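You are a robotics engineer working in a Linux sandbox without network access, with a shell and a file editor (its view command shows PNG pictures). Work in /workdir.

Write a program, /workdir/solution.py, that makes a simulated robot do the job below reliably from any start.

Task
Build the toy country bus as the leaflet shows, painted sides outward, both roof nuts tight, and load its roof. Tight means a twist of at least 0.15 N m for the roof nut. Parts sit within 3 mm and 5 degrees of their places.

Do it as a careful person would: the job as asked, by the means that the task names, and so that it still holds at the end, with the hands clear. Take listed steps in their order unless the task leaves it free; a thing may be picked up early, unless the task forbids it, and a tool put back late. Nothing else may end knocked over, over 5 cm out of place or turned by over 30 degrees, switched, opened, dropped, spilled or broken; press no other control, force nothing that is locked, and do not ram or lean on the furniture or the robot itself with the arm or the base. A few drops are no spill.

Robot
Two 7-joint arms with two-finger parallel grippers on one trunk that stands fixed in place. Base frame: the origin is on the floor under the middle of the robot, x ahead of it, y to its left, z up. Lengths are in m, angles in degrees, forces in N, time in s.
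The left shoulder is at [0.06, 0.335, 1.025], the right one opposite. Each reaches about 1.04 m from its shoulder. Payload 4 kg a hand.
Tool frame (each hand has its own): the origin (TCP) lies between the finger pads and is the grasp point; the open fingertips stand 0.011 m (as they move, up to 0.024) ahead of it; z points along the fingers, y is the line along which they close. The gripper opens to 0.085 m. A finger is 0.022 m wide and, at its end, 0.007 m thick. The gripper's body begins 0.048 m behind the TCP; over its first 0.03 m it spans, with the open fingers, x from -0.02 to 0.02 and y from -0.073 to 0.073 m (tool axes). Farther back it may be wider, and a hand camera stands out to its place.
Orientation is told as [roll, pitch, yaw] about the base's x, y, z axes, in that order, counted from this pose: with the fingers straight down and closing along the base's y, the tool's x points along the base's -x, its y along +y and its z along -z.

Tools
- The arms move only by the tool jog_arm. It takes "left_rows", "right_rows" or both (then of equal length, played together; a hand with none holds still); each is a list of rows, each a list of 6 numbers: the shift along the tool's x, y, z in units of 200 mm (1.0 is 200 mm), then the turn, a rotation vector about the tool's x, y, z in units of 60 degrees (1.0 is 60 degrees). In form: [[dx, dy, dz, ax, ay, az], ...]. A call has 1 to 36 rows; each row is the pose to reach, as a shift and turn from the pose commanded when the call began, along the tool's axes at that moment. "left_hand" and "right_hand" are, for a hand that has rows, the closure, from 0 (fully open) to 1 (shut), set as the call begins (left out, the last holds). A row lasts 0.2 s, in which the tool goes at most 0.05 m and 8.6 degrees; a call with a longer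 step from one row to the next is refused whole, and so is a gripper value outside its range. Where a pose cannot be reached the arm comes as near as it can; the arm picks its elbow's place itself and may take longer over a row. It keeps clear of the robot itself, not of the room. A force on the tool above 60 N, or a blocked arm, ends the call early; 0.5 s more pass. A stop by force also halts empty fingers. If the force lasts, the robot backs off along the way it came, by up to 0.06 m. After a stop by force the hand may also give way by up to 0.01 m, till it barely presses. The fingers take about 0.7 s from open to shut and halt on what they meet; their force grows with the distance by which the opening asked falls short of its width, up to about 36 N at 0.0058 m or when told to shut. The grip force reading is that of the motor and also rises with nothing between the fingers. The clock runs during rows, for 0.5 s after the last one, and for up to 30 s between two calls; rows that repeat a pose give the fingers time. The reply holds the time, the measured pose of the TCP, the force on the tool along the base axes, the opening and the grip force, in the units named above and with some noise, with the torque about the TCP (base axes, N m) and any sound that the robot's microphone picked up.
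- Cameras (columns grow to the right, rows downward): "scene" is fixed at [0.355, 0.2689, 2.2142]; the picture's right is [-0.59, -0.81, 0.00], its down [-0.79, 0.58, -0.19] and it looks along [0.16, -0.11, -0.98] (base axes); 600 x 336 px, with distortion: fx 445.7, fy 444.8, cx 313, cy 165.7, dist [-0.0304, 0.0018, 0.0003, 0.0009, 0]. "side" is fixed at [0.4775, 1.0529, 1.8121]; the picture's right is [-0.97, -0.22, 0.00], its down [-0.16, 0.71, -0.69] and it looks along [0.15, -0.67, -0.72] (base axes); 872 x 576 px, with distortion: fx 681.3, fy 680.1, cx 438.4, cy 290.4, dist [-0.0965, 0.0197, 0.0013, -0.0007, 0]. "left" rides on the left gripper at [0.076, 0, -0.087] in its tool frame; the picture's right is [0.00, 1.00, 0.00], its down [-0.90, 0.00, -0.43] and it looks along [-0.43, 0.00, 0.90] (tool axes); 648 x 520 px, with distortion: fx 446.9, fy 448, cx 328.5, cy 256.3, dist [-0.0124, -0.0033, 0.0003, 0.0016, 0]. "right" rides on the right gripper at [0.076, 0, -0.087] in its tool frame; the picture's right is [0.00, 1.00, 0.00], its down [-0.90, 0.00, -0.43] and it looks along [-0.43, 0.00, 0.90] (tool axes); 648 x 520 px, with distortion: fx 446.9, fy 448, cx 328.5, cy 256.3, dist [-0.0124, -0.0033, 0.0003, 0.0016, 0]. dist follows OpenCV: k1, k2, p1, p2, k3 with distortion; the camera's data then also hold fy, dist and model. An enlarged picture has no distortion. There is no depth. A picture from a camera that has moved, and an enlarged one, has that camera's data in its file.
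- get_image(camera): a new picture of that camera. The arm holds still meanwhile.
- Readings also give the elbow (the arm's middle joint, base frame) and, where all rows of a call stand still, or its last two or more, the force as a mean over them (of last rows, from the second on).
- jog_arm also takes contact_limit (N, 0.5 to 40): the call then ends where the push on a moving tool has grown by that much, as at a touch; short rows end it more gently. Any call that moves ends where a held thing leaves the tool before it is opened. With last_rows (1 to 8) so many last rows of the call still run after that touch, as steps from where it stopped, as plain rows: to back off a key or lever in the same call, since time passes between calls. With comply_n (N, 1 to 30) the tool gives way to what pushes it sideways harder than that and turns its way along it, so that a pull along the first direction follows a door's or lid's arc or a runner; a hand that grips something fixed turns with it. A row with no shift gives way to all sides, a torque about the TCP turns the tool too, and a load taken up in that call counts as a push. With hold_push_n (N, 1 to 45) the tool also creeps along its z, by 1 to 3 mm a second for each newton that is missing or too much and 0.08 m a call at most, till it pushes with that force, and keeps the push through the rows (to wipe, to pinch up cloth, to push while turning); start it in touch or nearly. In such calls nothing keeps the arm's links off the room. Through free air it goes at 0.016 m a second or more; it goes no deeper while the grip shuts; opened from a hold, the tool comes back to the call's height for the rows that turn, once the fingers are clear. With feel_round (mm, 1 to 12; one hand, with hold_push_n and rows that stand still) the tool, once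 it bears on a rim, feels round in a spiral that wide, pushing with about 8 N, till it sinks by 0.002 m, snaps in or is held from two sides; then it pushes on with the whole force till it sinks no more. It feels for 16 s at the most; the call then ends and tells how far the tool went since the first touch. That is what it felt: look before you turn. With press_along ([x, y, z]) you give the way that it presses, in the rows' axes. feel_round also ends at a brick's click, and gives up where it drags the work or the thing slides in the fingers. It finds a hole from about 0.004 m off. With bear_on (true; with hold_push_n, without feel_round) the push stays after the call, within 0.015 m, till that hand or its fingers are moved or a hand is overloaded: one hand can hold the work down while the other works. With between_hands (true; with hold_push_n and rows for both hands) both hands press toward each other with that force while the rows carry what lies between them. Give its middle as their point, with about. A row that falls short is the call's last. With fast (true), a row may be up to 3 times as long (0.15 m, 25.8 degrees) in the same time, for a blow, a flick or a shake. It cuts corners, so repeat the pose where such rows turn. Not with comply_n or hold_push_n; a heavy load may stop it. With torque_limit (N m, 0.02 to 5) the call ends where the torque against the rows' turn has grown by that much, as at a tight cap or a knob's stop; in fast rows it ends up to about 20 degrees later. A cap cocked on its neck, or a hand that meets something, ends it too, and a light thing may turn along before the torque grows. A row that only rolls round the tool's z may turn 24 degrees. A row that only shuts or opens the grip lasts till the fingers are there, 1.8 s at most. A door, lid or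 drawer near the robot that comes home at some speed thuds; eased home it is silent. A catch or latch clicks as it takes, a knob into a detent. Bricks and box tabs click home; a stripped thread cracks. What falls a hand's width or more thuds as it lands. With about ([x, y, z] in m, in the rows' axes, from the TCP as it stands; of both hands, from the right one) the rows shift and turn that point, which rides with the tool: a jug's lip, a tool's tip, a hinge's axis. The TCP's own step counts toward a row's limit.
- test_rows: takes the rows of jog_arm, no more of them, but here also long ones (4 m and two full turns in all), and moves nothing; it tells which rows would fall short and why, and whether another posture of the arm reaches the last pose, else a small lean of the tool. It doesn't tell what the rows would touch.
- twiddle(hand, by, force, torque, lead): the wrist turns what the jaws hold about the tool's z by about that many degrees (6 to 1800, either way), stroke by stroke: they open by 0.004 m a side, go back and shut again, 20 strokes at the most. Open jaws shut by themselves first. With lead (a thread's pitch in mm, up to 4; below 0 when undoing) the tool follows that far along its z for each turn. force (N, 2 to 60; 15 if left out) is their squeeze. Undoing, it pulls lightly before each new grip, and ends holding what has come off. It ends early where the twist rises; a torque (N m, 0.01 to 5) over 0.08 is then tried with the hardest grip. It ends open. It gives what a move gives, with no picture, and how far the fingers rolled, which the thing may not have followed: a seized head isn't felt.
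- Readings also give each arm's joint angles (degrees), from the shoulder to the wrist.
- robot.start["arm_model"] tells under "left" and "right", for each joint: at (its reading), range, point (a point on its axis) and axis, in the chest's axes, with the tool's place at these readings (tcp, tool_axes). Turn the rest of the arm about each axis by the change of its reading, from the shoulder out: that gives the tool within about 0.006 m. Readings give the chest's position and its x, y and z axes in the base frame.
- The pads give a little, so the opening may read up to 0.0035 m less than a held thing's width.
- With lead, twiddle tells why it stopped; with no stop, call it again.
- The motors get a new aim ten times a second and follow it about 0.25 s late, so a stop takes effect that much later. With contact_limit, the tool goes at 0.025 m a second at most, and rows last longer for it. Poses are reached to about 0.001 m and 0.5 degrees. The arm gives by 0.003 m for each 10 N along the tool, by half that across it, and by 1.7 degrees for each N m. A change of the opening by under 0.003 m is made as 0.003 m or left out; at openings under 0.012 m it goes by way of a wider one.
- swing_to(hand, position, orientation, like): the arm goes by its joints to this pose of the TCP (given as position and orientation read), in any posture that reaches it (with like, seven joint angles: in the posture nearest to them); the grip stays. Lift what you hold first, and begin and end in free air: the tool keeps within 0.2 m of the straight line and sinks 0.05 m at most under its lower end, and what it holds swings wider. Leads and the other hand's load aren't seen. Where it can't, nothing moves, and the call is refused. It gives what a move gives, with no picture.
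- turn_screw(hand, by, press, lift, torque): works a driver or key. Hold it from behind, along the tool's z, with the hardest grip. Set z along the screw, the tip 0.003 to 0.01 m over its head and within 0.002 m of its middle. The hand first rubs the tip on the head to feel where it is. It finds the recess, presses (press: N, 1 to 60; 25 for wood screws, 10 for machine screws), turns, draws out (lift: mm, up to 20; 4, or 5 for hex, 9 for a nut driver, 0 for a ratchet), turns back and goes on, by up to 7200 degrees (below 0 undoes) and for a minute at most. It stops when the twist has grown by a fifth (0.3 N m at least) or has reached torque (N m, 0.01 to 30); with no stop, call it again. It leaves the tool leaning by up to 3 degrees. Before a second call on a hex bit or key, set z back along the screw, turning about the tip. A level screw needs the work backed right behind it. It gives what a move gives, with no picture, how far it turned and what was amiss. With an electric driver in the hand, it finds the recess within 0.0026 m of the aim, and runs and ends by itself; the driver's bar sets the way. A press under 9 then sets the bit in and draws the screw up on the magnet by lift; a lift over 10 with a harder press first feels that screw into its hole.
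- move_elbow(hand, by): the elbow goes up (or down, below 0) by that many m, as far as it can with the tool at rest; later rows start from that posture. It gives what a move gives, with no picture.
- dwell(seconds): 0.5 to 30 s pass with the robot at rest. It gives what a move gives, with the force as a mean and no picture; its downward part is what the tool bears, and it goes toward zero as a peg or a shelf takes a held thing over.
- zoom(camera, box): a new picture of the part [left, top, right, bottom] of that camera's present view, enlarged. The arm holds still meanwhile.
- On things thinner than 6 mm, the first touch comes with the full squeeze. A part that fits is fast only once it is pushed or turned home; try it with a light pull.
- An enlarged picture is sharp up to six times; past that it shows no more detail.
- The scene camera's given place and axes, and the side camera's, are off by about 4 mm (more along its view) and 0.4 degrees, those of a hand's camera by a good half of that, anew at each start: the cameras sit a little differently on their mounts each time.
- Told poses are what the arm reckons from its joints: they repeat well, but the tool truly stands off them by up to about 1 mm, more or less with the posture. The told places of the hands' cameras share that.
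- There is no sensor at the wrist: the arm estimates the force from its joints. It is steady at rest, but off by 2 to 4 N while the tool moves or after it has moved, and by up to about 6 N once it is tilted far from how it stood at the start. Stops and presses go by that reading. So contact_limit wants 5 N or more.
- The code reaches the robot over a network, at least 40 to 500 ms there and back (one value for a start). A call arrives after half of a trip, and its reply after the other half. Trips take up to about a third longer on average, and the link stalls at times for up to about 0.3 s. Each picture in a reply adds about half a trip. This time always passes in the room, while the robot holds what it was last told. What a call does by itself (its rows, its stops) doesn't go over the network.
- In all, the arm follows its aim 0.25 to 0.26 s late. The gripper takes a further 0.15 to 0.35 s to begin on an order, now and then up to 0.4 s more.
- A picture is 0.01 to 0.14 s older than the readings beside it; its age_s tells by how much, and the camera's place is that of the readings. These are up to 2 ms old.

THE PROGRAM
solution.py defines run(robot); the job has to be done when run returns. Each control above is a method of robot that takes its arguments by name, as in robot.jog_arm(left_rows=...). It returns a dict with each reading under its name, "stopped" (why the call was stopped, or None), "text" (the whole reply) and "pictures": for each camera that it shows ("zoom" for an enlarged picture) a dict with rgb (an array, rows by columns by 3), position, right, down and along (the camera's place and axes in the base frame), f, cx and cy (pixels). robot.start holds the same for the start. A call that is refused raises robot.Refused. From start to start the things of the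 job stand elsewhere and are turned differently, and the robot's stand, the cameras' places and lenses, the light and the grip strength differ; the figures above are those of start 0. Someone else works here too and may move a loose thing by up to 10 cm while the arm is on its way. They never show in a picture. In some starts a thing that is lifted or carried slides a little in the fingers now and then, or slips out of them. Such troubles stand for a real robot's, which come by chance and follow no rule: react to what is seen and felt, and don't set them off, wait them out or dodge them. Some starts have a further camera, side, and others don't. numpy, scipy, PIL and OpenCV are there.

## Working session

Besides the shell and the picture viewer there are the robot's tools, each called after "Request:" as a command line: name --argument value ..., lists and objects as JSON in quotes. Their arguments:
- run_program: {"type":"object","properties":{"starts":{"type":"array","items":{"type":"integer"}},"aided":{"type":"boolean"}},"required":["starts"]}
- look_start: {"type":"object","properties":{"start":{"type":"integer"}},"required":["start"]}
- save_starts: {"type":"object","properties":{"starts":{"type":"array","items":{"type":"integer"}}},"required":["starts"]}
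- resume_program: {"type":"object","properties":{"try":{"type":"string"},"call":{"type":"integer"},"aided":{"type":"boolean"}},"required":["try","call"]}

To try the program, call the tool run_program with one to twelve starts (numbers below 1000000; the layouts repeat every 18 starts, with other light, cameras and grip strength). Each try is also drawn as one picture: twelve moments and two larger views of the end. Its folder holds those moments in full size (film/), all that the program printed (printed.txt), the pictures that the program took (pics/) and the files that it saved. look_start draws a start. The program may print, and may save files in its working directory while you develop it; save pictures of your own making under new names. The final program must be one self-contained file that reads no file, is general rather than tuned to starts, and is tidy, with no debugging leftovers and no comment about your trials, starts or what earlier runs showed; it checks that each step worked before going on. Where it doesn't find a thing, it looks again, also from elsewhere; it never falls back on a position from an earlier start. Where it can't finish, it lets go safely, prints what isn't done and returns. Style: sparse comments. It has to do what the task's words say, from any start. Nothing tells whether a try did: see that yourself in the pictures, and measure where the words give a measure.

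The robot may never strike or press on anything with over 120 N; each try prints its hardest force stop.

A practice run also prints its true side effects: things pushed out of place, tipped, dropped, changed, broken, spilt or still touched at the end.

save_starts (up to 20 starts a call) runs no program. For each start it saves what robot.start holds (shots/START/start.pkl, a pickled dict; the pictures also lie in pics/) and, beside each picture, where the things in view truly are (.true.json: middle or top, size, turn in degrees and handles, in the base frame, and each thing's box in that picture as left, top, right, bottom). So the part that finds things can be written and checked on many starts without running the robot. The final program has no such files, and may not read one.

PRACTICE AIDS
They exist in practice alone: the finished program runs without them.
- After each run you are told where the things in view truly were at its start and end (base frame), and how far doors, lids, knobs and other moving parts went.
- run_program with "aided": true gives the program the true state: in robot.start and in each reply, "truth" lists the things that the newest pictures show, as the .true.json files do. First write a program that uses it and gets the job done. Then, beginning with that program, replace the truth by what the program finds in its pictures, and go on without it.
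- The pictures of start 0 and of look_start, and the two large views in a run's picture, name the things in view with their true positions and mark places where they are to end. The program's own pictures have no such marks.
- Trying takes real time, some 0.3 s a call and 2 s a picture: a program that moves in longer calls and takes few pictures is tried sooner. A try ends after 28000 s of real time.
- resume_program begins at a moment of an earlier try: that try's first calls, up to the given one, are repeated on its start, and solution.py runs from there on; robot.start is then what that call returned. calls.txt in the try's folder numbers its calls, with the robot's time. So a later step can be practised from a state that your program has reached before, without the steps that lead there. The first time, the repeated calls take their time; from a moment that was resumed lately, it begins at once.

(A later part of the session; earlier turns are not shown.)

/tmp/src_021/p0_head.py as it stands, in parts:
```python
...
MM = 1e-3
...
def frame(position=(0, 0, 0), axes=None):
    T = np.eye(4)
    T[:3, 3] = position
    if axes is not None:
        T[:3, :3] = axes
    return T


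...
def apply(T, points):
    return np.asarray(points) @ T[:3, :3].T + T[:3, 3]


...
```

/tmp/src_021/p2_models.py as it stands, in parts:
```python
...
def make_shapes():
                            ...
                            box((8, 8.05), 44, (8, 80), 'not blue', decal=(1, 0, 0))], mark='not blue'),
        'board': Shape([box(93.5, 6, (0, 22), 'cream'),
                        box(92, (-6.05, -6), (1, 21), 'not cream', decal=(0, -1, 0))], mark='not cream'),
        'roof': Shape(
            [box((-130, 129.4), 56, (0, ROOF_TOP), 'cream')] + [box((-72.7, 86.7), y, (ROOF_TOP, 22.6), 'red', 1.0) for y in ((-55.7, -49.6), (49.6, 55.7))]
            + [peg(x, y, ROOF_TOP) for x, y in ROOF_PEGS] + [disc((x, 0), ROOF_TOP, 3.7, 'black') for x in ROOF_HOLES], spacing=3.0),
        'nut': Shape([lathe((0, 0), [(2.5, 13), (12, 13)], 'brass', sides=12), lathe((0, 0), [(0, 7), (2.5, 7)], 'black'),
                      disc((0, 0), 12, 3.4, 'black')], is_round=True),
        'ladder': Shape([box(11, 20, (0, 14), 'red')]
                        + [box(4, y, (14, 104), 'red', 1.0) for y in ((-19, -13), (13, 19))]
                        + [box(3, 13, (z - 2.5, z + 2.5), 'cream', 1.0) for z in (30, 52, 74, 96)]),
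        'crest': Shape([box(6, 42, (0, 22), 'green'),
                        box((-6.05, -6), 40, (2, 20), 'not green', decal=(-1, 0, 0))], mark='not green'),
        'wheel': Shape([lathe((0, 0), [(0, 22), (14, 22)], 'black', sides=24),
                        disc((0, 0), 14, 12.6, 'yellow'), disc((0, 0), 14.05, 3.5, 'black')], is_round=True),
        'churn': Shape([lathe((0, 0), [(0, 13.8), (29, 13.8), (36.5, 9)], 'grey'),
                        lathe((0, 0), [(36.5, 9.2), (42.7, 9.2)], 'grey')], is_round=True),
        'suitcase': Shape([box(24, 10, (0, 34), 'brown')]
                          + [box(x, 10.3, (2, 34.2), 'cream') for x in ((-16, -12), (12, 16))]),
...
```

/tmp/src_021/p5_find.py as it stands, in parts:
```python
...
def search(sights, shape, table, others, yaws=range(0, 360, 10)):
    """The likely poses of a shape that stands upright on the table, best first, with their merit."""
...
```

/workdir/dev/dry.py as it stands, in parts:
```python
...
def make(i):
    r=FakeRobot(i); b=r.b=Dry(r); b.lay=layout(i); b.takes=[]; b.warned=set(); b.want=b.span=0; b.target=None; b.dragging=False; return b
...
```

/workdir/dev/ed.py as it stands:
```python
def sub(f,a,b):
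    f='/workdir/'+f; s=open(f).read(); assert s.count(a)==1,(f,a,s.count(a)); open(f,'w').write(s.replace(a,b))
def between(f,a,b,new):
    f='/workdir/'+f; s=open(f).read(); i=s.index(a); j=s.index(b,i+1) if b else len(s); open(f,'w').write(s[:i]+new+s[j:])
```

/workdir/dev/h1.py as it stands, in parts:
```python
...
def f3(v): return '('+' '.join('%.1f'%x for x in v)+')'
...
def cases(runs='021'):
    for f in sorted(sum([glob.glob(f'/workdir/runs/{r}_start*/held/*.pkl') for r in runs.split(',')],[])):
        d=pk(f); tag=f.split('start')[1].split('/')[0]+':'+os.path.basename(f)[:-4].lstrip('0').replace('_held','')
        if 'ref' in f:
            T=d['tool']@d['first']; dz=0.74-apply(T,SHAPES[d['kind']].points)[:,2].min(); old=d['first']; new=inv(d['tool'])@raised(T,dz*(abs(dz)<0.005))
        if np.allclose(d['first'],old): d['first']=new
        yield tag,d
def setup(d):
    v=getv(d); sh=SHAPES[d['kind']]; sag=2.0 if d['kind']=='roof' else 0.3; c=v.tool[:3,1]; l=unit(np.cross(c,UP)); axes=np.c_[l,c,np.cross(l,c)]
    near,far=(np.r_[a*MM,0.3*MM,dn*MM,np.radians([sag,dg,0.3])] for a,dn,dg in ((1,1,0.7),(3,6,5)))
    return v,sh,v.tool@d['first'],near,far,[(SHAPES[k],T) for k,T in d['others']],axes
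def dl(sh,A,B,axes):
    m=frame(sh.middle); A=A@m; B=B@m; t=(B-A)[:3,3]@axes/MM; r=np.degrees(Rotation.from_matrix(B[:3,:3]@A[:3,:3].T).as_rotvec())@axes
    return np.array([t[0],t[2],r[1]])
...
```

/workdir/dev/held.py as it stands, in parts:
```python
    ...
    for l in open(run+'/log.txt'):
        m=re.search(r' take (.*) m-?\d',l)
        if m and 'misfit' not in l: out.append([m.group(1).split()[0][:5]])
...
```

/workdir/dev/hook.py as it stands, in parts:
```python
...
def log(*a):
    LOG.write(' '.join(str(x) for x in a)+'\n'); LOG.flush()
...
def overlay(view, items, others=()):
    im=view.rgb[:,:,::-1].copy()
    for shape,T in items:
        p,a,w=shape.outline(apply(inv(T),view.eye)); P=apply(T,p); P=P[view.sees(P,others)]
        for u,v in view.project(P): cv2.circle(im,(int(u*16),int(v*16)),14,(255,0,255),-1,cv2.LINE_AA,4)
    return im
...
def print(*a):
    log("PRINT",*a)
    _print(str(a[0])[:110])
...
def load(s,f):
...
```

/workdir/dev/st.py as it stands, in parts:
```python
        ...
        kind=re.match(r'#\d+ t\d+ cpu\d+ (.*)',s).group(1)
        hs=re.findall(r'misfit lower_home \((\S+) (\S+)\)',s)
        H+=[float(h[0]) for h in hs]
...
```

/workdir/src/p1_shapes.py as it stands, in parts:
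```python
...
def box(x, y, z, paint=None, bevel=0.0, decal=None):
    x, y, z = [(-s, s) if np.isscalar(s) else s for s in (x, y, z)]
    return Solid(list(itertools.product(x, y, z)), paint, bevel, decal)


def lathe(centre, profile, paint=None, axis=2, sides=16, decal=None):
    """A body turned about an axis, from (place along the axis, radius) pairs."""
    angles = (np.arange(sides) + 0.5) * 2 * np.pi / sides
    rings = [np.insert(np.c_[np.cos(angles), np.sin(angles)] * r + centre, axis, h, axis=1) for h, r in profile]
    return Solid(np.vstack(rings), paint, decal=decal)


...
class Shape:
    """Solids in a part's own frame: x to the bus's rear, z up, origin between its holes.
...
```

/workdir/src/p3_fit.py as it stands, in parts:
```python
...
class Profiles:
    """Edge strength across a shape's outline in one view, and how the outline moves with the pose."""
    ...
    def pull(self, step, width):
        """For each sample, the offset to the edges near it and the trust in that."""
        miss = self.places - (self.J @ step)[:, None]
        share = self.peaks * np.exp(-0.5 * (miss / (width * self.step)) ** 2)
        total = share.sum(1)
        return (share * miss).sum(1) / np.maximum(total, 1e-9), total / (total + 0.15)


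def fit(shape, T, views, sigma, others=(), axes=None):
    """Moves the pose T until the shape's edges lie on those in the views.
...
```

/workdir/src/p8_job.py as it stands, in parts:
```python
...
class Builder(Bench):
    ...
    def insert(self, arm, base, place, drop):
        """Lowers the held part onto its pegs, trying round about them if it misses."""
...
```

```bash
cd /workdir; ls runs/021_start139 | grep -v state_; for r in runs/020_start* runs/021_start*; do awk '/^== .* ladder$/{p=1} /^== .* crest$/{p=0} p' $r/log.txt | grep -B2 "misfit check" | tr '\n' ' '; echo; done; awk '/^== .* ladder$/{p=1} /^== .* crest$/{p=0} p' runs/021_start136/log.txt | cut -c1-160
```

```text
calls.txt
film
film.png
fits
held
log.txt
pics
printed.txt
solution.py
   #514 fit chassis q0.90 (0.0 0.0 0.6)(-0.1 0.0 0.2)    #514 fit ladder q0.96 (-0.3 0.5 -0.1)(0.5 -0.0 0.1)      misfit check (0.0 1.0) 
   #667 fit chassis q0.82 (-0.3 0.1 -0.1)(-0.0 -0.0 0.1)    #667 fit ladder q0.90 (-0.5 0.3 -0.2)(0.3 -0.1 -0.0)      misfit check (-0.2 0.7) 
   #452 fit chassis q0.91 (-0.3 0.0 -0.0)(-0.0 -0.0 0.1)    #452 fit ladder q0.97 (-0.3 0.6 -0.2)(0.7 0.0 0.1)      misfit check (-0.0 1.3) 
   #558 fit chassis q0.87 (-0.5 0.2 -0.2)(0.0 -0.0 0.2)    #558 fit ladder q0.93 (-0.2 0.9 -0.1)(0.6 -0.1 0.0)      misfit check (0.1 1.5) 
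   #568 fit chassis q0.86 (-0.5 0.5 -0.1)(0.0 -0.0 0.2)    #568 fit ladder q0.93 (-0.1 0.4 -0.5)(1.0 0.1 0.0)      misfit check (-0.3 1.3) 
   #465 fit chassis q0.87 (-1.0 0.2 -0.5)(0.1 -0.0 0.3)    #465 fit ladder q0.96 (-0.7 0.5 -0.0)(0.6 0.0 0.1)      misfit check (0.1 1.3) 
   #548 fit chassis q0.91 (-0.6 0.0 -0.4)(0.0 -0.0 0.2)    #548 fit ladder q0.97 (-0.2 0.7 0.0)(0.4 0.2 0.0)      misfit check (0.2 1.1) 
   #508 fit chassis q0.90 (-0.6 0.1 -0.3)(0.0 -0.0 0.2)    #508 fit ladder q0.96 (-0.0 0.5 -0.4)(0.8 0.0 0.0)      misfit check (-0.3 1.2) 
   #551 fit chassis q0.83 (-0.6 0.3 -0.3)(0.0 -0.0 0.3)    #551 fit ladder q0.94 (-0.7 0.3 -0.4)(0.7 -0.1 0.0)      misfit check (-0.2 1.1) 
   #479 fit chassis q0.84 (0.2 0.3 0.0)(-0.0 0.0 0.2)    #479 fit ladder q0.91 (-0.5 0.4 -0.3)(0.9 0.0 -0.0)      misfit check (-0.1 1.4) 
   #483 fit chassis q0.92 (-0.2 0.3 -0.3)(0.0 -0.0 0.2)    #483 fit ladder q0.93 (-0.4 0.6 0.1)(0.1 -0.2 -0.0)      misfit check (0.2 0.7) 
   #646 fit chassis q0.86 (-0.1 -0.1 0.6)(-0.1 -0.0 0.2)    #646 fit ladder q0.90 (-0.3 0.7 -0.1)(0.7 0.0 -0.0)      misfit check (0.0 1.4) 
== #442 t1048 cpu118 ladder
 #442 t1048 take ladder m3.1 right w38 o50 at (7.5 0.0 95.5) yaw 63>90 lean (8.9 -4.6) ease 86 102 from (654.7 -388.5) to (648.0 -181.1)
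   #445 fit ladder q0.90 (-0.3 -0.6 -0.5)(0.0 -0.0 0.2)
   #449 gripped 38.1 (0.2 0.0 -0.0)(0.0 0.1 0.0)
   #454 fit ladder held q0.88 (0.1 0.1 -0.2)(-0.2 0.0 -0.0)
   #454 fit chassis q0.91 (0.3 0.1 -0.1)(0.0 0.0 -0.2)
     misfit line_up (19.5 7.9)
   #457 fit ladder held q0.88 (0.1 0.7 -0.1)(0.8 0.0 -0.0)
   #457 fit chassis q0.90 (0.4 -0.0 -0.0)(0.0 0.0 -0.1)
     misfit line_up (11.5 1.1)
   #459 jog_arm | stopped in row 5 (right hand): TOUCH [[-0.3, 0.8, 0.7]]
   #460 fit ladder held q0.87 (0.1 -0.1 -0.6)(-0.1 0.0 -0.0)
   #460 fit chassis q0.89 (0.1 0.0 0.0)(0.0 0.0 -0.1)
     misfit lower_home (8.2 1.4)
   #462 fit ladder held q0.88 (0.1 -0.0 -0.6)(-0.0 0.0 -0.0)
   #462 fit chassis q0.91 (-0.1 -0.0 0.1)(-0.0 0.0 0.0)
     misfit line_up (11.8 1.3)
   #464 jog_arm | stopped in row 6 (right hand): TOUCH [[-0.5, 2.2, 2.1]]
   #465 fit ladder held q0.86 (0.1 0.5 -0.0)(0.2 0.0 -0.0)
   #465 fit chassis q0.90 (0.0 0.0 0.2)(-0.0 0.0 0.0)
     misfit lower_home (7.6 1.1)
   #467 fit ladder held q0.87 (0.1 0.6 0.0)(0.5 0.0 0.0)
   #467 fit chassis q0.90 (0.0 -0.1 -0.1)(0.0 -0.0 0.0)
     misfit line_up (12.1 2.6)
   #469 fit ladder held q0.87 (0.1 0.3 0.0)(-0.0 0.0 -0.0)
   #469 fit chassis q0.90 (0.0 0.1 0.1)(0.0 0.0 -0.0)
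     misfit line_up (12.0 1.2)
   #471 jog_arm | stopped in row 5 (right hand): TOUCH [[-0.1, 1.2, 0.7]]
   #472 fit ladder held q0.87 (0.1 0.7 -0.1)(0.7 0.0 -0.0)
   #472 fit chassis q0.90 (0.2 -0.1 0.1)(-0.0 0.0 -0.1)
     misfit lower_home (8.7 0.6)
   #474 fit ladder held q0.88 (0.1 0.2 -0.2)(-0.0 0.0 -0.0)
   #474 fit chassis q0.90 (-0.2 -0.1 -0.1)(0.0 -0.0 0.0)
     misfit line_up (12.5 3.8)
   #477 fit ladder held q0.88 (0.1 0.6 -0.0)(0.4 0.0 -0.0)
   #477 fit chassis q0.89 (-0.2 -0.1 -0.1)(0.0 -0.0 0.0)
     misfit line_up (11.8 1.4)
   #480 fit ladder held q0.88 (0.1 0.6 -0.2)(0.6 0.0 -0.0)
   #480 fit chassis q0.91 (0.0 0.2 0.2)(-0.0 0.0 -0.0)
     misfit lower_home (1.0 0.5)
   #483 fit chassis q0.92 (-0.2 0.3 -0.3)(0.0 -0.0 0.2)
   #483 fit ladder q0.93 (-0.4 0.6 0.1)(0.1 -0.2 -0.0)
     misfit check (0.2 0.7)
```

```bash
cd /workdir/dev; export OMP_NUM_THREADS=1 OPENBLAS_NUM_THREADS=1; cat > h7.py <<'E'
from h1 import *
ims=[]
for tag,d in cases('021'):
    if d['kind']==sys.argv[1] and 'ref' in tag and tag.split(':')[0] in sys.argv[2].split(','):
        v,sh,T,near,far,oth,axes=setup(d); print(tag, f3(apply(inv(T),v.eye)/MM))
        c=fit(sh,T,[v],np.r_[1*MM,0.5*MM,0.1*MM,np.radians([0.05,0.05,0.3])],oth,axes); print(f3(dl(sh,T,c.pose,axes)),c[1:])
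        a=overlay(v,[(sh,c.pose)],4.0,25,oth); ims.append(cv2.resize(a,(950,950),interpolation=cv2.INTER_AREA))
cv2.imwrite('/workdir/v/s.jpg',np.hstack(ims[:2]),[1,92])
E
python3 h7.py ladder 126,136
```

```text
126:469_ref (88.5 0.0 178.4)
(-0.0 -0.0 0.0) (np.float64(0.8857964886010022), np.float64(259.76803200166825))
136:450_ref (99.7 -2.0 166.7)
(0.5 0.0 -0.0) (np.float64(0.8491600688067218), np.float64(248.9933953580018))
```

View /workdir/v/s.jpg

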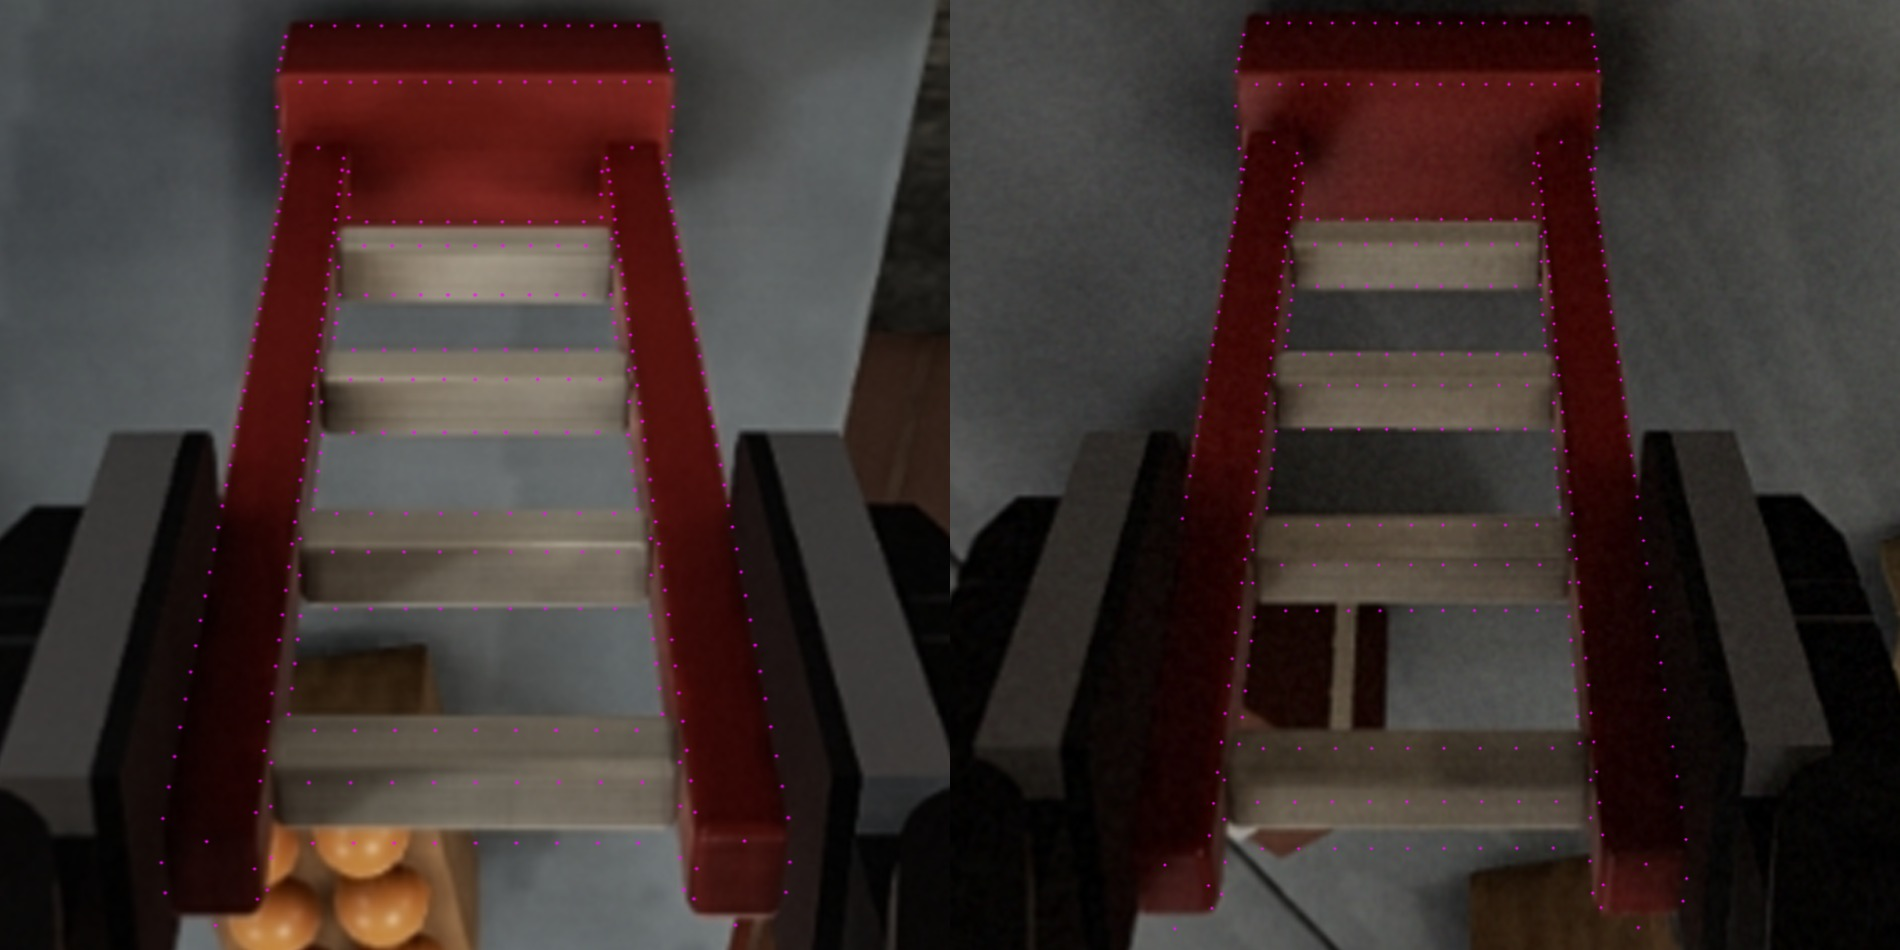

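```bash
cd /workdir; python3 - <<'E'
import json,glob,collections,numpy as np
S=collections.defaultdict(set)
for f in glob.glob('shots/*/pics/000_scene.true.json'):
    for t in json.load(open(f))['things']:
        S[t['name']].add(tuple(t['size'])+(t['centre'][2],))
for k,v in S.items(): print(k,v)
E
```

```text
bus chassis {(0.336, 0.136, 0.059, 0.769)}
radiator grille {(0.024, 0.09, 0.042, 0.761)}
bus bonnet {(0.056, 0.056, 0.041, 0.76)}
windscreen frame {(0.02, 0.1, 0.104, 0.792)}
bus tailboard {(0.016, 0.1, 0.104, 0.792)}
green bus seat {(0.026, 0.074, 0.05, 0.765)}
orange bus seat {(0.026, 0.074, 0.05, 0.765)}
purple bus seat {(0.026, 0.074, 0.05, 0.765)}
teal bus seat {(0.026, 0.074, 0.05, 0.765)}
bus side board {(0.187, 0.012, 0.022, 0.751)}
bus roof {(0.259, 0.112, 0.023, 0.751)}
roof crest {(0.012, 0.084, 0.022, 0.751)}
bus ladder {(0.022, 0.04, 0.104, 0.792)}
toy coffee sack {(0.048, 0.034, 0.031, 0.755)}
toy orange load {(0.042, 0.032, 0.028, 0.754)}
```

```bash
cd /workdir/dev; export OMP_NUM_THREADS=1 OPENBLAS_NUM_THREADS=1; cat > m1.py <<'E'
from h1 import *
from scipy.optimize import minimize
def ladder(p):
    return Shape([box(p['hx'], p['hy'], (0, p['ft']), 'red',p['fb'])]
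                        + [box(p['rx'], y, (p['ft']-1, p['top']), 'red', p['rb']) for y in ((-p['yo'], -p['yi']), (p['yi'], p['yo']))]
                        + [box(p['gx'], p['yi']+1, (z - p['gz'], z + p['gz']), 'cream', p['gb']) for z in (p['z0'],p['z1'],p['z2'],p['z3'])])
def refine(kind,make,P,free,steps=(1.0,0.5,0.5,0.25),pick=lambda t:'ref' in t,runs='021'):
    D=[(tag,setup(d)) for tag,d in cases(runs) if d['kind']==kind and pick(tag)]
    sig=np.r_[1*MM,0.5*MM,0.3*MM,np.radians([0.05,0.05,0.3])]
    def poses(p):
        sh=make(p); return [fit(sh,T,[v],sig,oth,axes) for _,(v,_,T,_,_,oth,axes) in D]
    def score(p,F):
        sh=make(p); tot=[]
        for (_,(v,_,T,_,_,oth,axes)),f in zip(D,F):
            s=Profiles(v,sh,f.pose,frame(apply(f.pose,sh.middle),axes),sig*0,oth)
            tot.append(s.pull(np.zeros(6),1.5)[1]@s.weight/s.weight.sum()/0.87)
        return np.mean(tot)
    for st in steps:
        F=poses(P); best=score(P,F)
        for k in free:
            c=[dict(P,**{k:P[k]+st*m}) for m in (-2,-1,1,2) if P[k]+st*m>=0]; sc=[score(q,F) for q in c]
            if max(sc)>best+0.0005: best=max(sc); P=c[int(np.argmax(sc))]
        print(st,round(best,3),P,flush=True)
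    F=poses(P); print([f3(dl(make(P),d[1][2],f.pose,d[1][6]))+'%.2f'%f.quality for d,f in zip(D,F)])
    return P
if __name__=='__main__':
    P=dict(hx=11,hy=20,ft=13,fb=0.5,rx=4,top=103,rb=1.0,yo=19,yi=13,gx=3,gz=2.5,gb=1.0,z0=31,z1=52,z2=73,z3=94)
    refine('ladder',ladder,P,[k for k in P if k not in('hx','hy')])
E
time python3 m1.py
```

```text
1.0 0.834 {'hx': 11, 'hy': 20, 'ft': 11.0, 'fb': 0.5, 'rx': 4, 'top': 103, 'rb': 1.0, 'yo': 19, 'yi': 13, 'gx': 3, 'gz': 2.5, 'gb': 1.0, 'z0': 31, 'z1': 52, 'z2': 73, 'z3': 94}
0.5 0.867 {'hx': 11, 'hy': 20, 'ft': 11.0, 'fb': 0.0, 'rx': 4, 'top': 103, 'rb': 1.0, 'yo': 19, 'yi': 13, 'gx': 3, 'gz': 2.5, 'gb': 1.0, 'z0': 30.5, 'z1': 52, 'z2': 73, 'z3': 94.5}
0.5 0.872 {'hx': 11, 'hy': 20, 'ft': 11.5, 'fb': 0.0, 'rx': 4, 'top': 103, 'rb': 1.0, 'yo': 19, 'yi': 13, 'gx': 3, 'gz': 2.5, 'gb': 1.0, 'z0': 30.5, 'z1': 52, 'z2': 73, 'z3': 94.5}
0.25 0.877 {'hx': 11, 'hy': 20, 'ft': 11.5, 'fb': 0.0, 'rx': 4, 'top': 103.25, 'rb': 0.75, 'yo': 19, 'yi': 13, 'gx': 3, 'gz': 2.5, 'gb': 1.0, 'z0': 30.5, 'z1': 52, 'z2': 73.25, 'z3': 94.5}
['(0.2 -0.0 0.0)0.95', '(0.7 0.1 0.0)0.94', '(-0.1 0.1 0.0)0.93', '(0.5 0.1 0.0)0.91', '(0.4 0.0 -0.0)0.94', '(0.5 0.1 0.0)0.89', '(0.3 0.0 0.0)0.92']
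real	0m17.864s
user	0m17.623s
sys	0m0.184s
```

```bash
cd /workdir; python3 - <<'E'
import sys; sys.path.insert(0,'dev')
from ed import *
sub('src/p2_models.py',"""Shape([box(11, 20, (0, 14), 'red')]
                        + [box(4, y, (14, 104), 'red', 1.0) for y in ((-19, -13), (13, 19))]
                        + [box(3, 13, (z - 2.5, z + 2.5), 'cream', 1.0) for z in (30, 52, 74, 96)]),""",
"""Shape([box(11, 20, (0, 11.5), 'red')]
                        + [box(4, y, (10.5, 103.3), 'red', 0.8) for y in ((-19, -13), (13, 19))]
                        + [box(3, 14, (z - 2.5, z + 2.5), 'cream', 1.0) for z in (30.5, 52, 73.2, 94.5)]),""")
import glob,re,collections,numpy as np
M=collections.defaultdict(list); C=collections.defaultdict(list)
for f in sorted(glob.glob('runs/02[01]_start*/log.txt')):
    kind=None; L=open(f).read().split('\n')
    for i,l in enumerate(L):
        m=re.search(r' take (.*) m-?\d',l)
        if m: kind=m[1].split()[-1]
        m=re.search(r'misfit lower_home \((\S+) (\S+)\)',l)
        if m: M[kind].append(float(m[1]))
        if 'misfit check' in l:
            m=re.search(r'q(\S+) \((.*)\)\((.*)\)',L[i-1]); C[kind].append([float(m[1])]+list(map(float,m[2].split()))+list(map(float,m[3].split())))
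for k,v in M.items(): v=np.array(v); print(k,len(v),'miss',(v>4.5).sum(),'ok',np.round([v[v<4.5].min(),np.median(v[v<4.5]),v[v<4.5].max()],1))
for k,v in C.items(): v=np.array(v); print('%-10s'%k,'qmin',v[:,0].min(),np.round(np.median(v,0),2),'sd',np.round(v.std(0),1))
E
```

```text
bonnet 14 miss 2 ok [0.8 1.3 1.8]
grille 13 miss 1 ok [0.1 1.  2.1]
tailboard 12 miss 0 ok [-0.2  0.7  1.4]
windscreen 14 miss 2 ok [0.5 1.1 2.6]
seat 69 miss 20 ok [0.2 1.  4.3]
roof 12 miss 0 ok [1.2 1.6 2.6]
ladder 54 miss 42 ok [-0.1  1.   3.6]
crest 21 miss 9 ok [0.3 0.8 2.3]
wheel 12 miss 0 ok [0.4 0.8 1.8]
churn 12 miss 0 ok [0.2 2.  2.5]
suitcase 15 miss 3 ok [-0.   1.1  2.3]
oranges 13 miss 1 ok [0.2 1.2 2.2]
sack 13 miss 1 ok [0.7 1.1 1.6]
bonnet     qmin 0.87 [ 0.96 -0.15 -0.1   0.65  0.05 -0.05  0.  ] sd [0.  0.3 0.4 0.3 0.1 0.2 0.1]
grille     qmin 0.82 [ 0.84  0.05  0.25 -0.4   0.1   0.    0.  ] sd [0.  0.1 0.2 0.1 0.1 0.1 0.1]
tailboard  qmin 0.93 [ 0.96  0.1   0.05 -0.45  0.   -0.1  -0.05] sd [0.  0.3 0.2 0.1 0.1 0.1 0.2]
windscreen qmin 0.88 [ 0.94 -0.1  -0.1   0.15  0.1  -0.1   0.15] sd [0.  0.2 0.2 0.1 0.1 0.1 0.2]
seat       qmin 0.71 [ 0.96  0.2   0.1  -0.2  -0.1  -0.1   0.  ] sd [0.1 0.8 0.7 1.1 0.4 0.3 0.2]
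board      qmin 0.96 [0.99 0.   0.   0.2  0.   0.   0.  ] sd [0.  0.3 0.2 0.1 0.1 0.  0.1]
roof       qmin 0.87 [ 0.92 -0.2  -0.15  0.8   0.   -0.1   0.  ] sd [0.  0.3 0.3 0.3 0.2 0.1 0.2]
nut        qmin 0.76 [ 0.92 -0.4   0.4   0.4   0.    0.    0.  ] sd [0.  0.7 0.5 0.3 0.  0.  0. ]
ladder     qmin 0.9 [ 0.94 -0.3   0.5  -0.15  0.65  0.    0.  ] sd [0.  0.2 0.2 0.2 0.2 0.1 0. ]
crest      qmin 0.95 [ 0.98  0.15 -0.05  0.    0.    0.    0.15] sd [0.  0.3 0.2 0.1 0.  0.1 0.2]
wheel      qmin 0.92 [0.96 0.2  0.25 0.1  0.   0.   0.  ] sd [0.  0.2 0.2 0.1 0.  0.  0. ]
churn      qmin 0.81 [ 0.86  0.    0.1   0.5  -0.15 -0.2   0.  ] sd [0.  0.3 0.2 0.2 0.1 0.1 0. ]
suitcase   qmin 0.93 [ 0.96 -0.15 -0.25 -0.3   0.   -0.1  -0.1 ] sd [0.  0.2 0.2 0.1 0.1 0.  0.1]
oranges    qmin 0.79 [ 0.82  0.15  0.1  -0.1   0.1   0.    0.05] sd [0.  0.2 0.2 0.1 0.1 0.  0.1]
sack       qmin 0.81 [ 0.87 -0.1   0.    0.    0.   -0.1   0.  ] sd [0.  0.2 0.1 0.1 0.  0.1 0.1]
```

```bash
cd /workdir; for r in runs/02[01]_start*; do echo -n "$r: "; awk '/ take /{k=$4" "$5} /misfit lower_home/{h=substr($3,2)+0; if(h>4.5) c[k]++} END{for(x in c) printf "%s x%d; ",x,c[x]; print ""}' $r/log.txt; done; cd dev; export OMP_NUM_THREADS=1 OPENBLAS_NUM_THREADS=1; cat > m2.py <<'E'
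from m1 import *
def seatm(p): return Shape([box((p['x0'],p['x1']), p['hy'], (0, p['bz']), 'green',p['b0']), box((p['bx'], p['x2']), p['hy2'], (p['bz']-p['b1'], p['top']), 'green', p['b1'])])
import m1
_c=m1.cases
def cs(r):
    for t,d in _c(r):
        if 'seat' in d['kind']: d['kind']='green seat'
        yield t,d
m1.cases=cs
P=dict(x0=-13,x1=13,hy=37,bz=20,b0=0,bx=5,x2=13,hy2=37,top=49.5,b1=2.0)
refine('green seat',seatm,P,[k for k in P if k not in('x1',)],(0.5,0.5,0.25))
E
time python3 m2.py
```

```text
runs/020_start104: ladder m3.1 x1; 
runs/020_start113: green seat x8; 
runs/020_start117: green seat x1; bonnet m4.0 x2; crest m3.0 x5; 
runs/020_start119: windscreen m3.1 x2; ladder m3.1 x3; teal seat x3; 
runs/020_start120: purple seat x1; ladder m3.1 x11; teal seat x1; 
runs/020_start124: suitcase m3.9 x2; ladder m3.1 x3; 
runs/021_start126: ladder m3.1 x7; oranges m2.7 x1; 
runs/021_start127: orange seat x1; ladder m3.1 x1; 
runs/021_start130: grille m3.6 x1; suitcase m3.9 x1; ladder m3.1 x3; crest m3.0 x3; 
runs/021_start133: green seat x3; crest m3.0 x1; 
runs/021_start136: sack m3.7 x1; ladder m3.1 x3; teal seat x1; 
runs/021_start139: orange seat x1; ladder m3.1 x10; Traceback (most recent call last):
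  File "/workdir/dev/m2.py", line 11, in <module>
    refine('green seat',seatm,P,[k for k in P if k not in('x1',)],(0.5,0.5,0.25))
    ~~~~~~^^^^^^^^^^^^^^^^^^^^^^^^^^^^^^^^^^^^^^^^^^^^^^^^^^^^^^^^^^^^^^^^^^^^^^^
  File "/workdir/dev/m1.py", line 22, in refine
    if max(sc)>best+0.0005: best=max(sc); P=c[int(np.argmax(sc))]
       ~~~^^^^
ValueError: max() iterable argument is empty

real	0m2.074s
user	0m1.859s
sys	0m0.195s
```

```bash
cd /workdir/dev; export OMP_NUM_THREADS=1 OPENBLAS_NUM_THREADS=1; grep -n "'ladder': Shape" -A2 ../src/p2_models.py; sed -i 's/if P\[k\]+st\*m>=0\]/if P[k]<0 or P[k]+st*m>=0]/' m1.py; time python3 m2.py
```

```text
58:        'ladder': Shape([box(11, 20, (0, 11.5), 'red')]
59-                        + [box(4, y, (10.5, 103.3), 'red', 0.8) for y in ((-19, -13), (13, 19))]
60-                        + [box(3, 14, (z - 2.5, z + 2.5), 'cream', 1.0) for z in (30.5, 52, 73.2, 94.5)]),
0.5 0.861 {'x0': -13, 'x1': 13, 'hy': 37, 'bz': 19.5, 'b0': 0, 'bx': 5, 'x2': 13, 'hy2': 37.5, 'top': 49.5, 'b1': 2.0}
0.5 0.864 {'x0': -13, 'x1': 13, 'hy': 37, 'bz': 19.5, 'b0': 0.5, 'bx': 5, 'x2': 13, 'hy2': 37.5, 'top': 49.5, 'b1': 2.0}
0.25 0.872 {'x0': -13, 'x1': 13, 'hy': 37, 'bz': 19.5, 'b0': 0.5, 'bx': 5, 'x2': 13, 'hy2': 37.5, 'top': 49.5, 'b1': 2.0}
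['(0.4 0.1 0.0)0.90', '(-0.1 -0.1 0.0)0.97', '(0.7 -0.0 -0.0)0.96', '(-0.3 -0.1 0.0)0.94', '(1.2 0.0 -0.0)0.94', '(-0.2 -0.0 0.0)0.96', '(-0.1 -0.1 -0.0)0.95', '(-0.3 -0.0 0.0)0.94', '(-0.3 -0.2 -0.0)0.93', '(-1.1 -0.3 -0.0)0.72', '(0.0 -0.0 0.0)0.92', '(-0.1 -0.1 0.0)0.92', '(-0.9 -0.1 -0.0)0.81', '(-0.8 -0.1 -0.0)0.93', '(0.3 0.1 0.0)0.95', '(0.6 -0.0 0.0)0.95', '(0.3 -0.0 0.0)0.90', '(-0.1 0.1 0.0)0.92', '(0.2 0.0 0.0)0.97', '(1.5 0.1 -0.0)0.98', '(0.7 0.1 -0.0)0.94', '(0.5 0.1 0.0)0.87', '(0.7 0.1 -0.0)0.95', '(0.1 0.0 0.0)0.93', '(0.6 -0.0 -0.0)0.89']
real	0m19.224s
user	0m18.755s
sys	0m0.268s
```

```bash
cd /workdir/dev; export OMP_NUM_THREADS=1 OPENBLAS_NUM_THREADS=1; cat > h7.py <<'E'
from h1 import *
ims=[]; want=sys.argv[1].split(','); seen=collections.Counter()
for tag,d in cases('021'):
    if d['kind'] in want and 'ref' in tag and seen[d['kind']]<2 and tag.split(':')[0] in sys.argv[2].split(','):
        seen[d['kind']]+=1
        v,sh,T,near,far,oth,axes=setup(d)
        c=fit(sh,T,[v],np.r_[1*MM,0.5*MM,0.1*MM,np.radians([0.05,0.05,0.3])],oth,axes); print(tag,d['kind'],f3(apply(inv(T),v.eye)/MM),f3(dl(sh,T,c.pose,axes)),'%.2f'%c[1])
        a=overlay(v,[(sh,c.pose)],3.0,25,oth); ims.append((d['kind'],cv2.resize(a,(620,620),interpolation=cv2.INTER_AREA)))
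ims.sort(key=lambda x:x[0]); ims=[i for _,i in ims]
cv2.imwrite('/workdir/v/s.jpg',np.vstack([np.hstack(ims[0::2]),np.hstack(ims[1::2])]),[1,92])
E
python3 h7.py churn,oranges,grille 126,133
```

```text
126:69_ref grille (32.8 1.1 137.4) (-0.3 -0.0 -0.0) 0.91
126:271_ref oranges (-0.0 75.5 116.4) (-0.0 -0.0 0.0) 0.77
126:600_ref churn (26.5 0.0 140.4) (-0.1 0.0 -0.0) 0.80
126:670_ref oranges (-57.3 -0.0 129.8) (-0.1 -0.0 -0.0) 0.76
133:69_ref grille (-81.4 -3.0 117.3) (-0.0 -0.0 0.0) 0.79
133:535_ref churn (39.9 0.9 138.5) (-0.8 0.0 -0.0) 0.83
```

View /workdir/v/s.jpg

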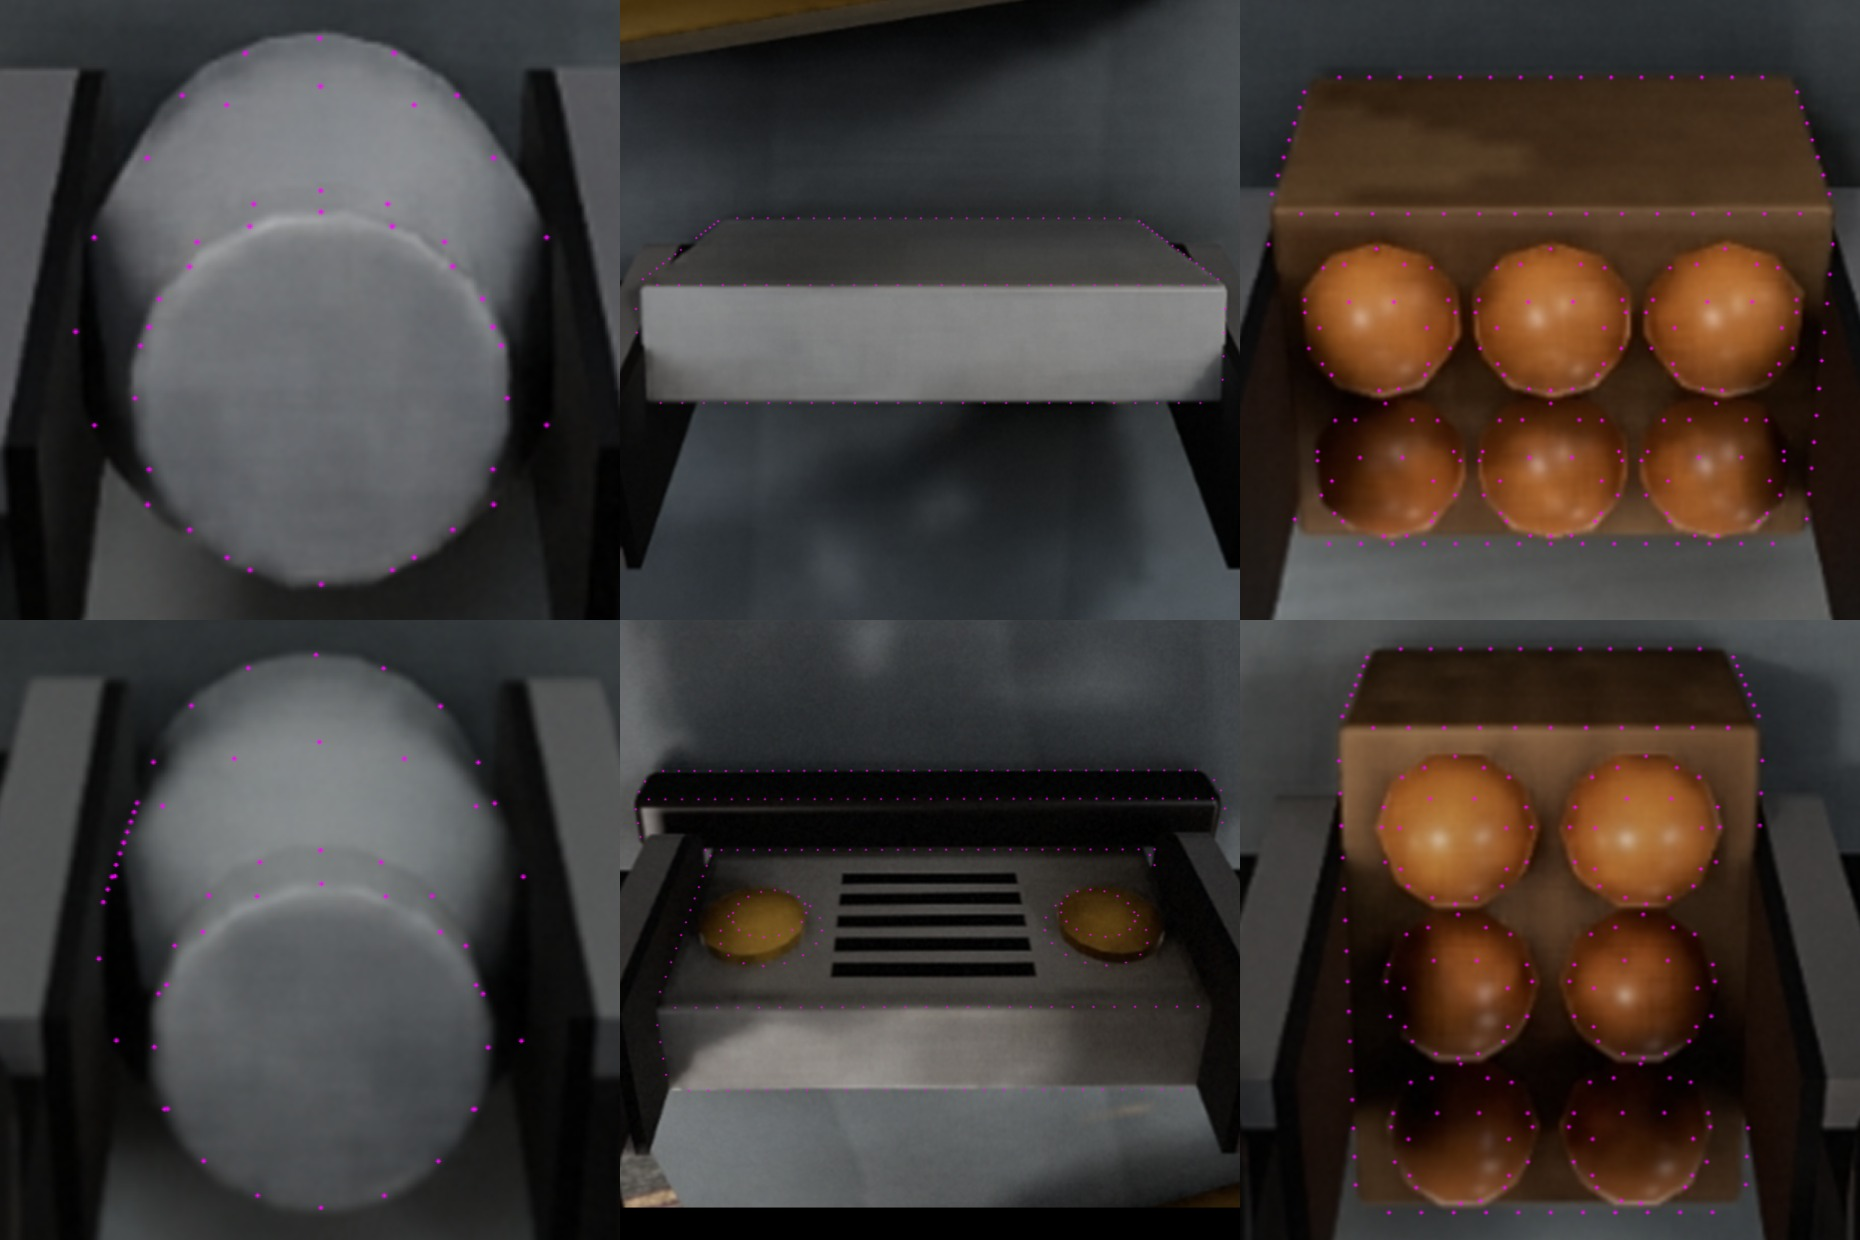

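```bash
cd /workdir/dev; export OMP_NUM_THREADS=1 OPENBLAS_NUM_THREADS=1; cat > m3.py <<'E'
from m1 import *
def churn(p): return Shape([lathe((0, 0), [(0, p['r']), (p['z1'], p['r']), (p['z2'], p['r2']), (p['z3'], p['r3']-0.3)], 'grey',sides=20),
                        lathe((0, 0), [(p['z3'], p['r3']), (p['top'], p['r3'])], 'grey',sides=20)], is_round=True)
def oranges(p): return Shape([box(p['hx'], p['hy'], (0, p['h']), 'peg')]
                         + [lathe((x, y), [(p['c']+p['r']*np.sin(a), p['r']*np.cos(a)) for a in np.radians([0,28,56,84])], 'orange', sides=12)
                            for x in (-p['dx'], 0, p['dx']) for y in (-p['dy'], p['dy'])])
def grille(p): return Shape([box(7, p['hy'], (0, p['top']), 'grey'), box((p['bx'], -7), p['by'], (p['b0'], p['b1']), 'black', p['bb'])]
                        + [lathe((y, p['lz']), [(p['lx'], p['lr']), (-7, p['lr'])], 'yellow', axis=0) for y in (-p['ly'], p['ly'])])
P=dict(r=13.5,z1=27,z2=31.5,r2=12.3,z3=36.5,r3=9.5,top=42.7); refine('churn',churn,P,list(P),(0.5,0.25,0.25))
P=dict(hx=21,hy=16,h=21.5,c=22,r=6.2,dx=13,dy=7.2); refine('oranges',oranges,P,list(P),(0.25,0.25))
P=dict(hy=34,top=42,bx=-17,by=45,b0=0.5,b1=10,bb=1.5,lz=28,lx=-9.5,lr=6,ly=23); refine('grille',grille,P,list(P),(0.5,0.5,0.25))
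E
time python3 m3.py
```

```text
0.5 0.745 {'r': 13.5, 'z1': 28.0, 'z2': 32.0, 'r2': 12.8, 'z3': 37.0, 'r3': 9.5, 'top': 42.7}
0.25 0.806 {'r': 13.5, 'z1': 28.5, 'z2': 32.5, 'r2': 12.8, 'z3': 37.0, 'r3': 9.25, 'top': 42.95}
0.25 0.819 {'r': 13.5, 'z1': 28.5, 'z2': 32.5, 'r2': 12.8, 'z3': 37.0, 'r3': 9.25, 'top': 42.95}
['(-0.3 -0.0 0.0)0.87', '(-0.8 0.1 0.0)0.91', '(-0.3 0.1 0.0)0.88', '(-0.9 -0.0 0.0)0.82', '(0.1 0.2 0.0)0.90', '(1.3 0.1 -0.0)0.92', '(-0.0 0.1 -0.0)0.92']
0.25 0.904 {'hx': 21, 'hy': 15.75, 'h': 21.0, 'c': 22, 'r': 6.2, 'dx': 13, 'dy': 6.95}
0.25 0.91 {'hx': 21, 'hy': 15.75, 'h': 21.0, 'c': 22, 'r': 6.2, 'dx': 13, 'dy': 6.95}
['(-0.2 0.0 -0.0)0.97', '(0.0 -0.1 0.0)0.96', '(-0.6 0.1 -0.0)0.97', '(0.1 0.1 0.0)0.94', '(-0.6 0.2 -0.0)0.92', '(-0.3 -0.1 0.0)0.94', '(0.3 0.0 0.0)0.92']
0.5 0.792 {'hy': 34, 'top': 42, 'bx': -17, 'by': 45, 'b0': 1.0, 'b1': 9.5, 'bb': 1.5, 'lz': 28.5, 'lx': -8.5, 'lr': 6, 'ly': 23.5}
0.5 0.803 {'hy': 34, 'top': 42, 'bx': -17, 'by': 44.5, 'b0': 1.0, 'b1': 9.5, 'bb': 1.5, 'lz': 28.5, 'lx': -8.5, 'lr': 6, 'ly': 23.5}
0.25 0.805 {'hy': 34, 'top': 42, 'bx': -17, 'by': 44.5, 'b0': 1.0, 'b1': 9.5, 'bb': 1.5, 'lz': 28.75, 'lx': -8.5, 'lr': 6, 'ly': 23.5}
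['(-0.2 -0.3 -0.0)0.93', '(-0.8 -0.2 -0.0)0.90', '(-1.4 -0.3 -0.0)0.73', '(-0.1 -0.1 0.0)0.87', '(0.1 0.0 0.0)0.91', '(-0.8 0.1 0.0)0.91']
real	0m17.194s
user	0m16.992s
sys	0m0.184s
```

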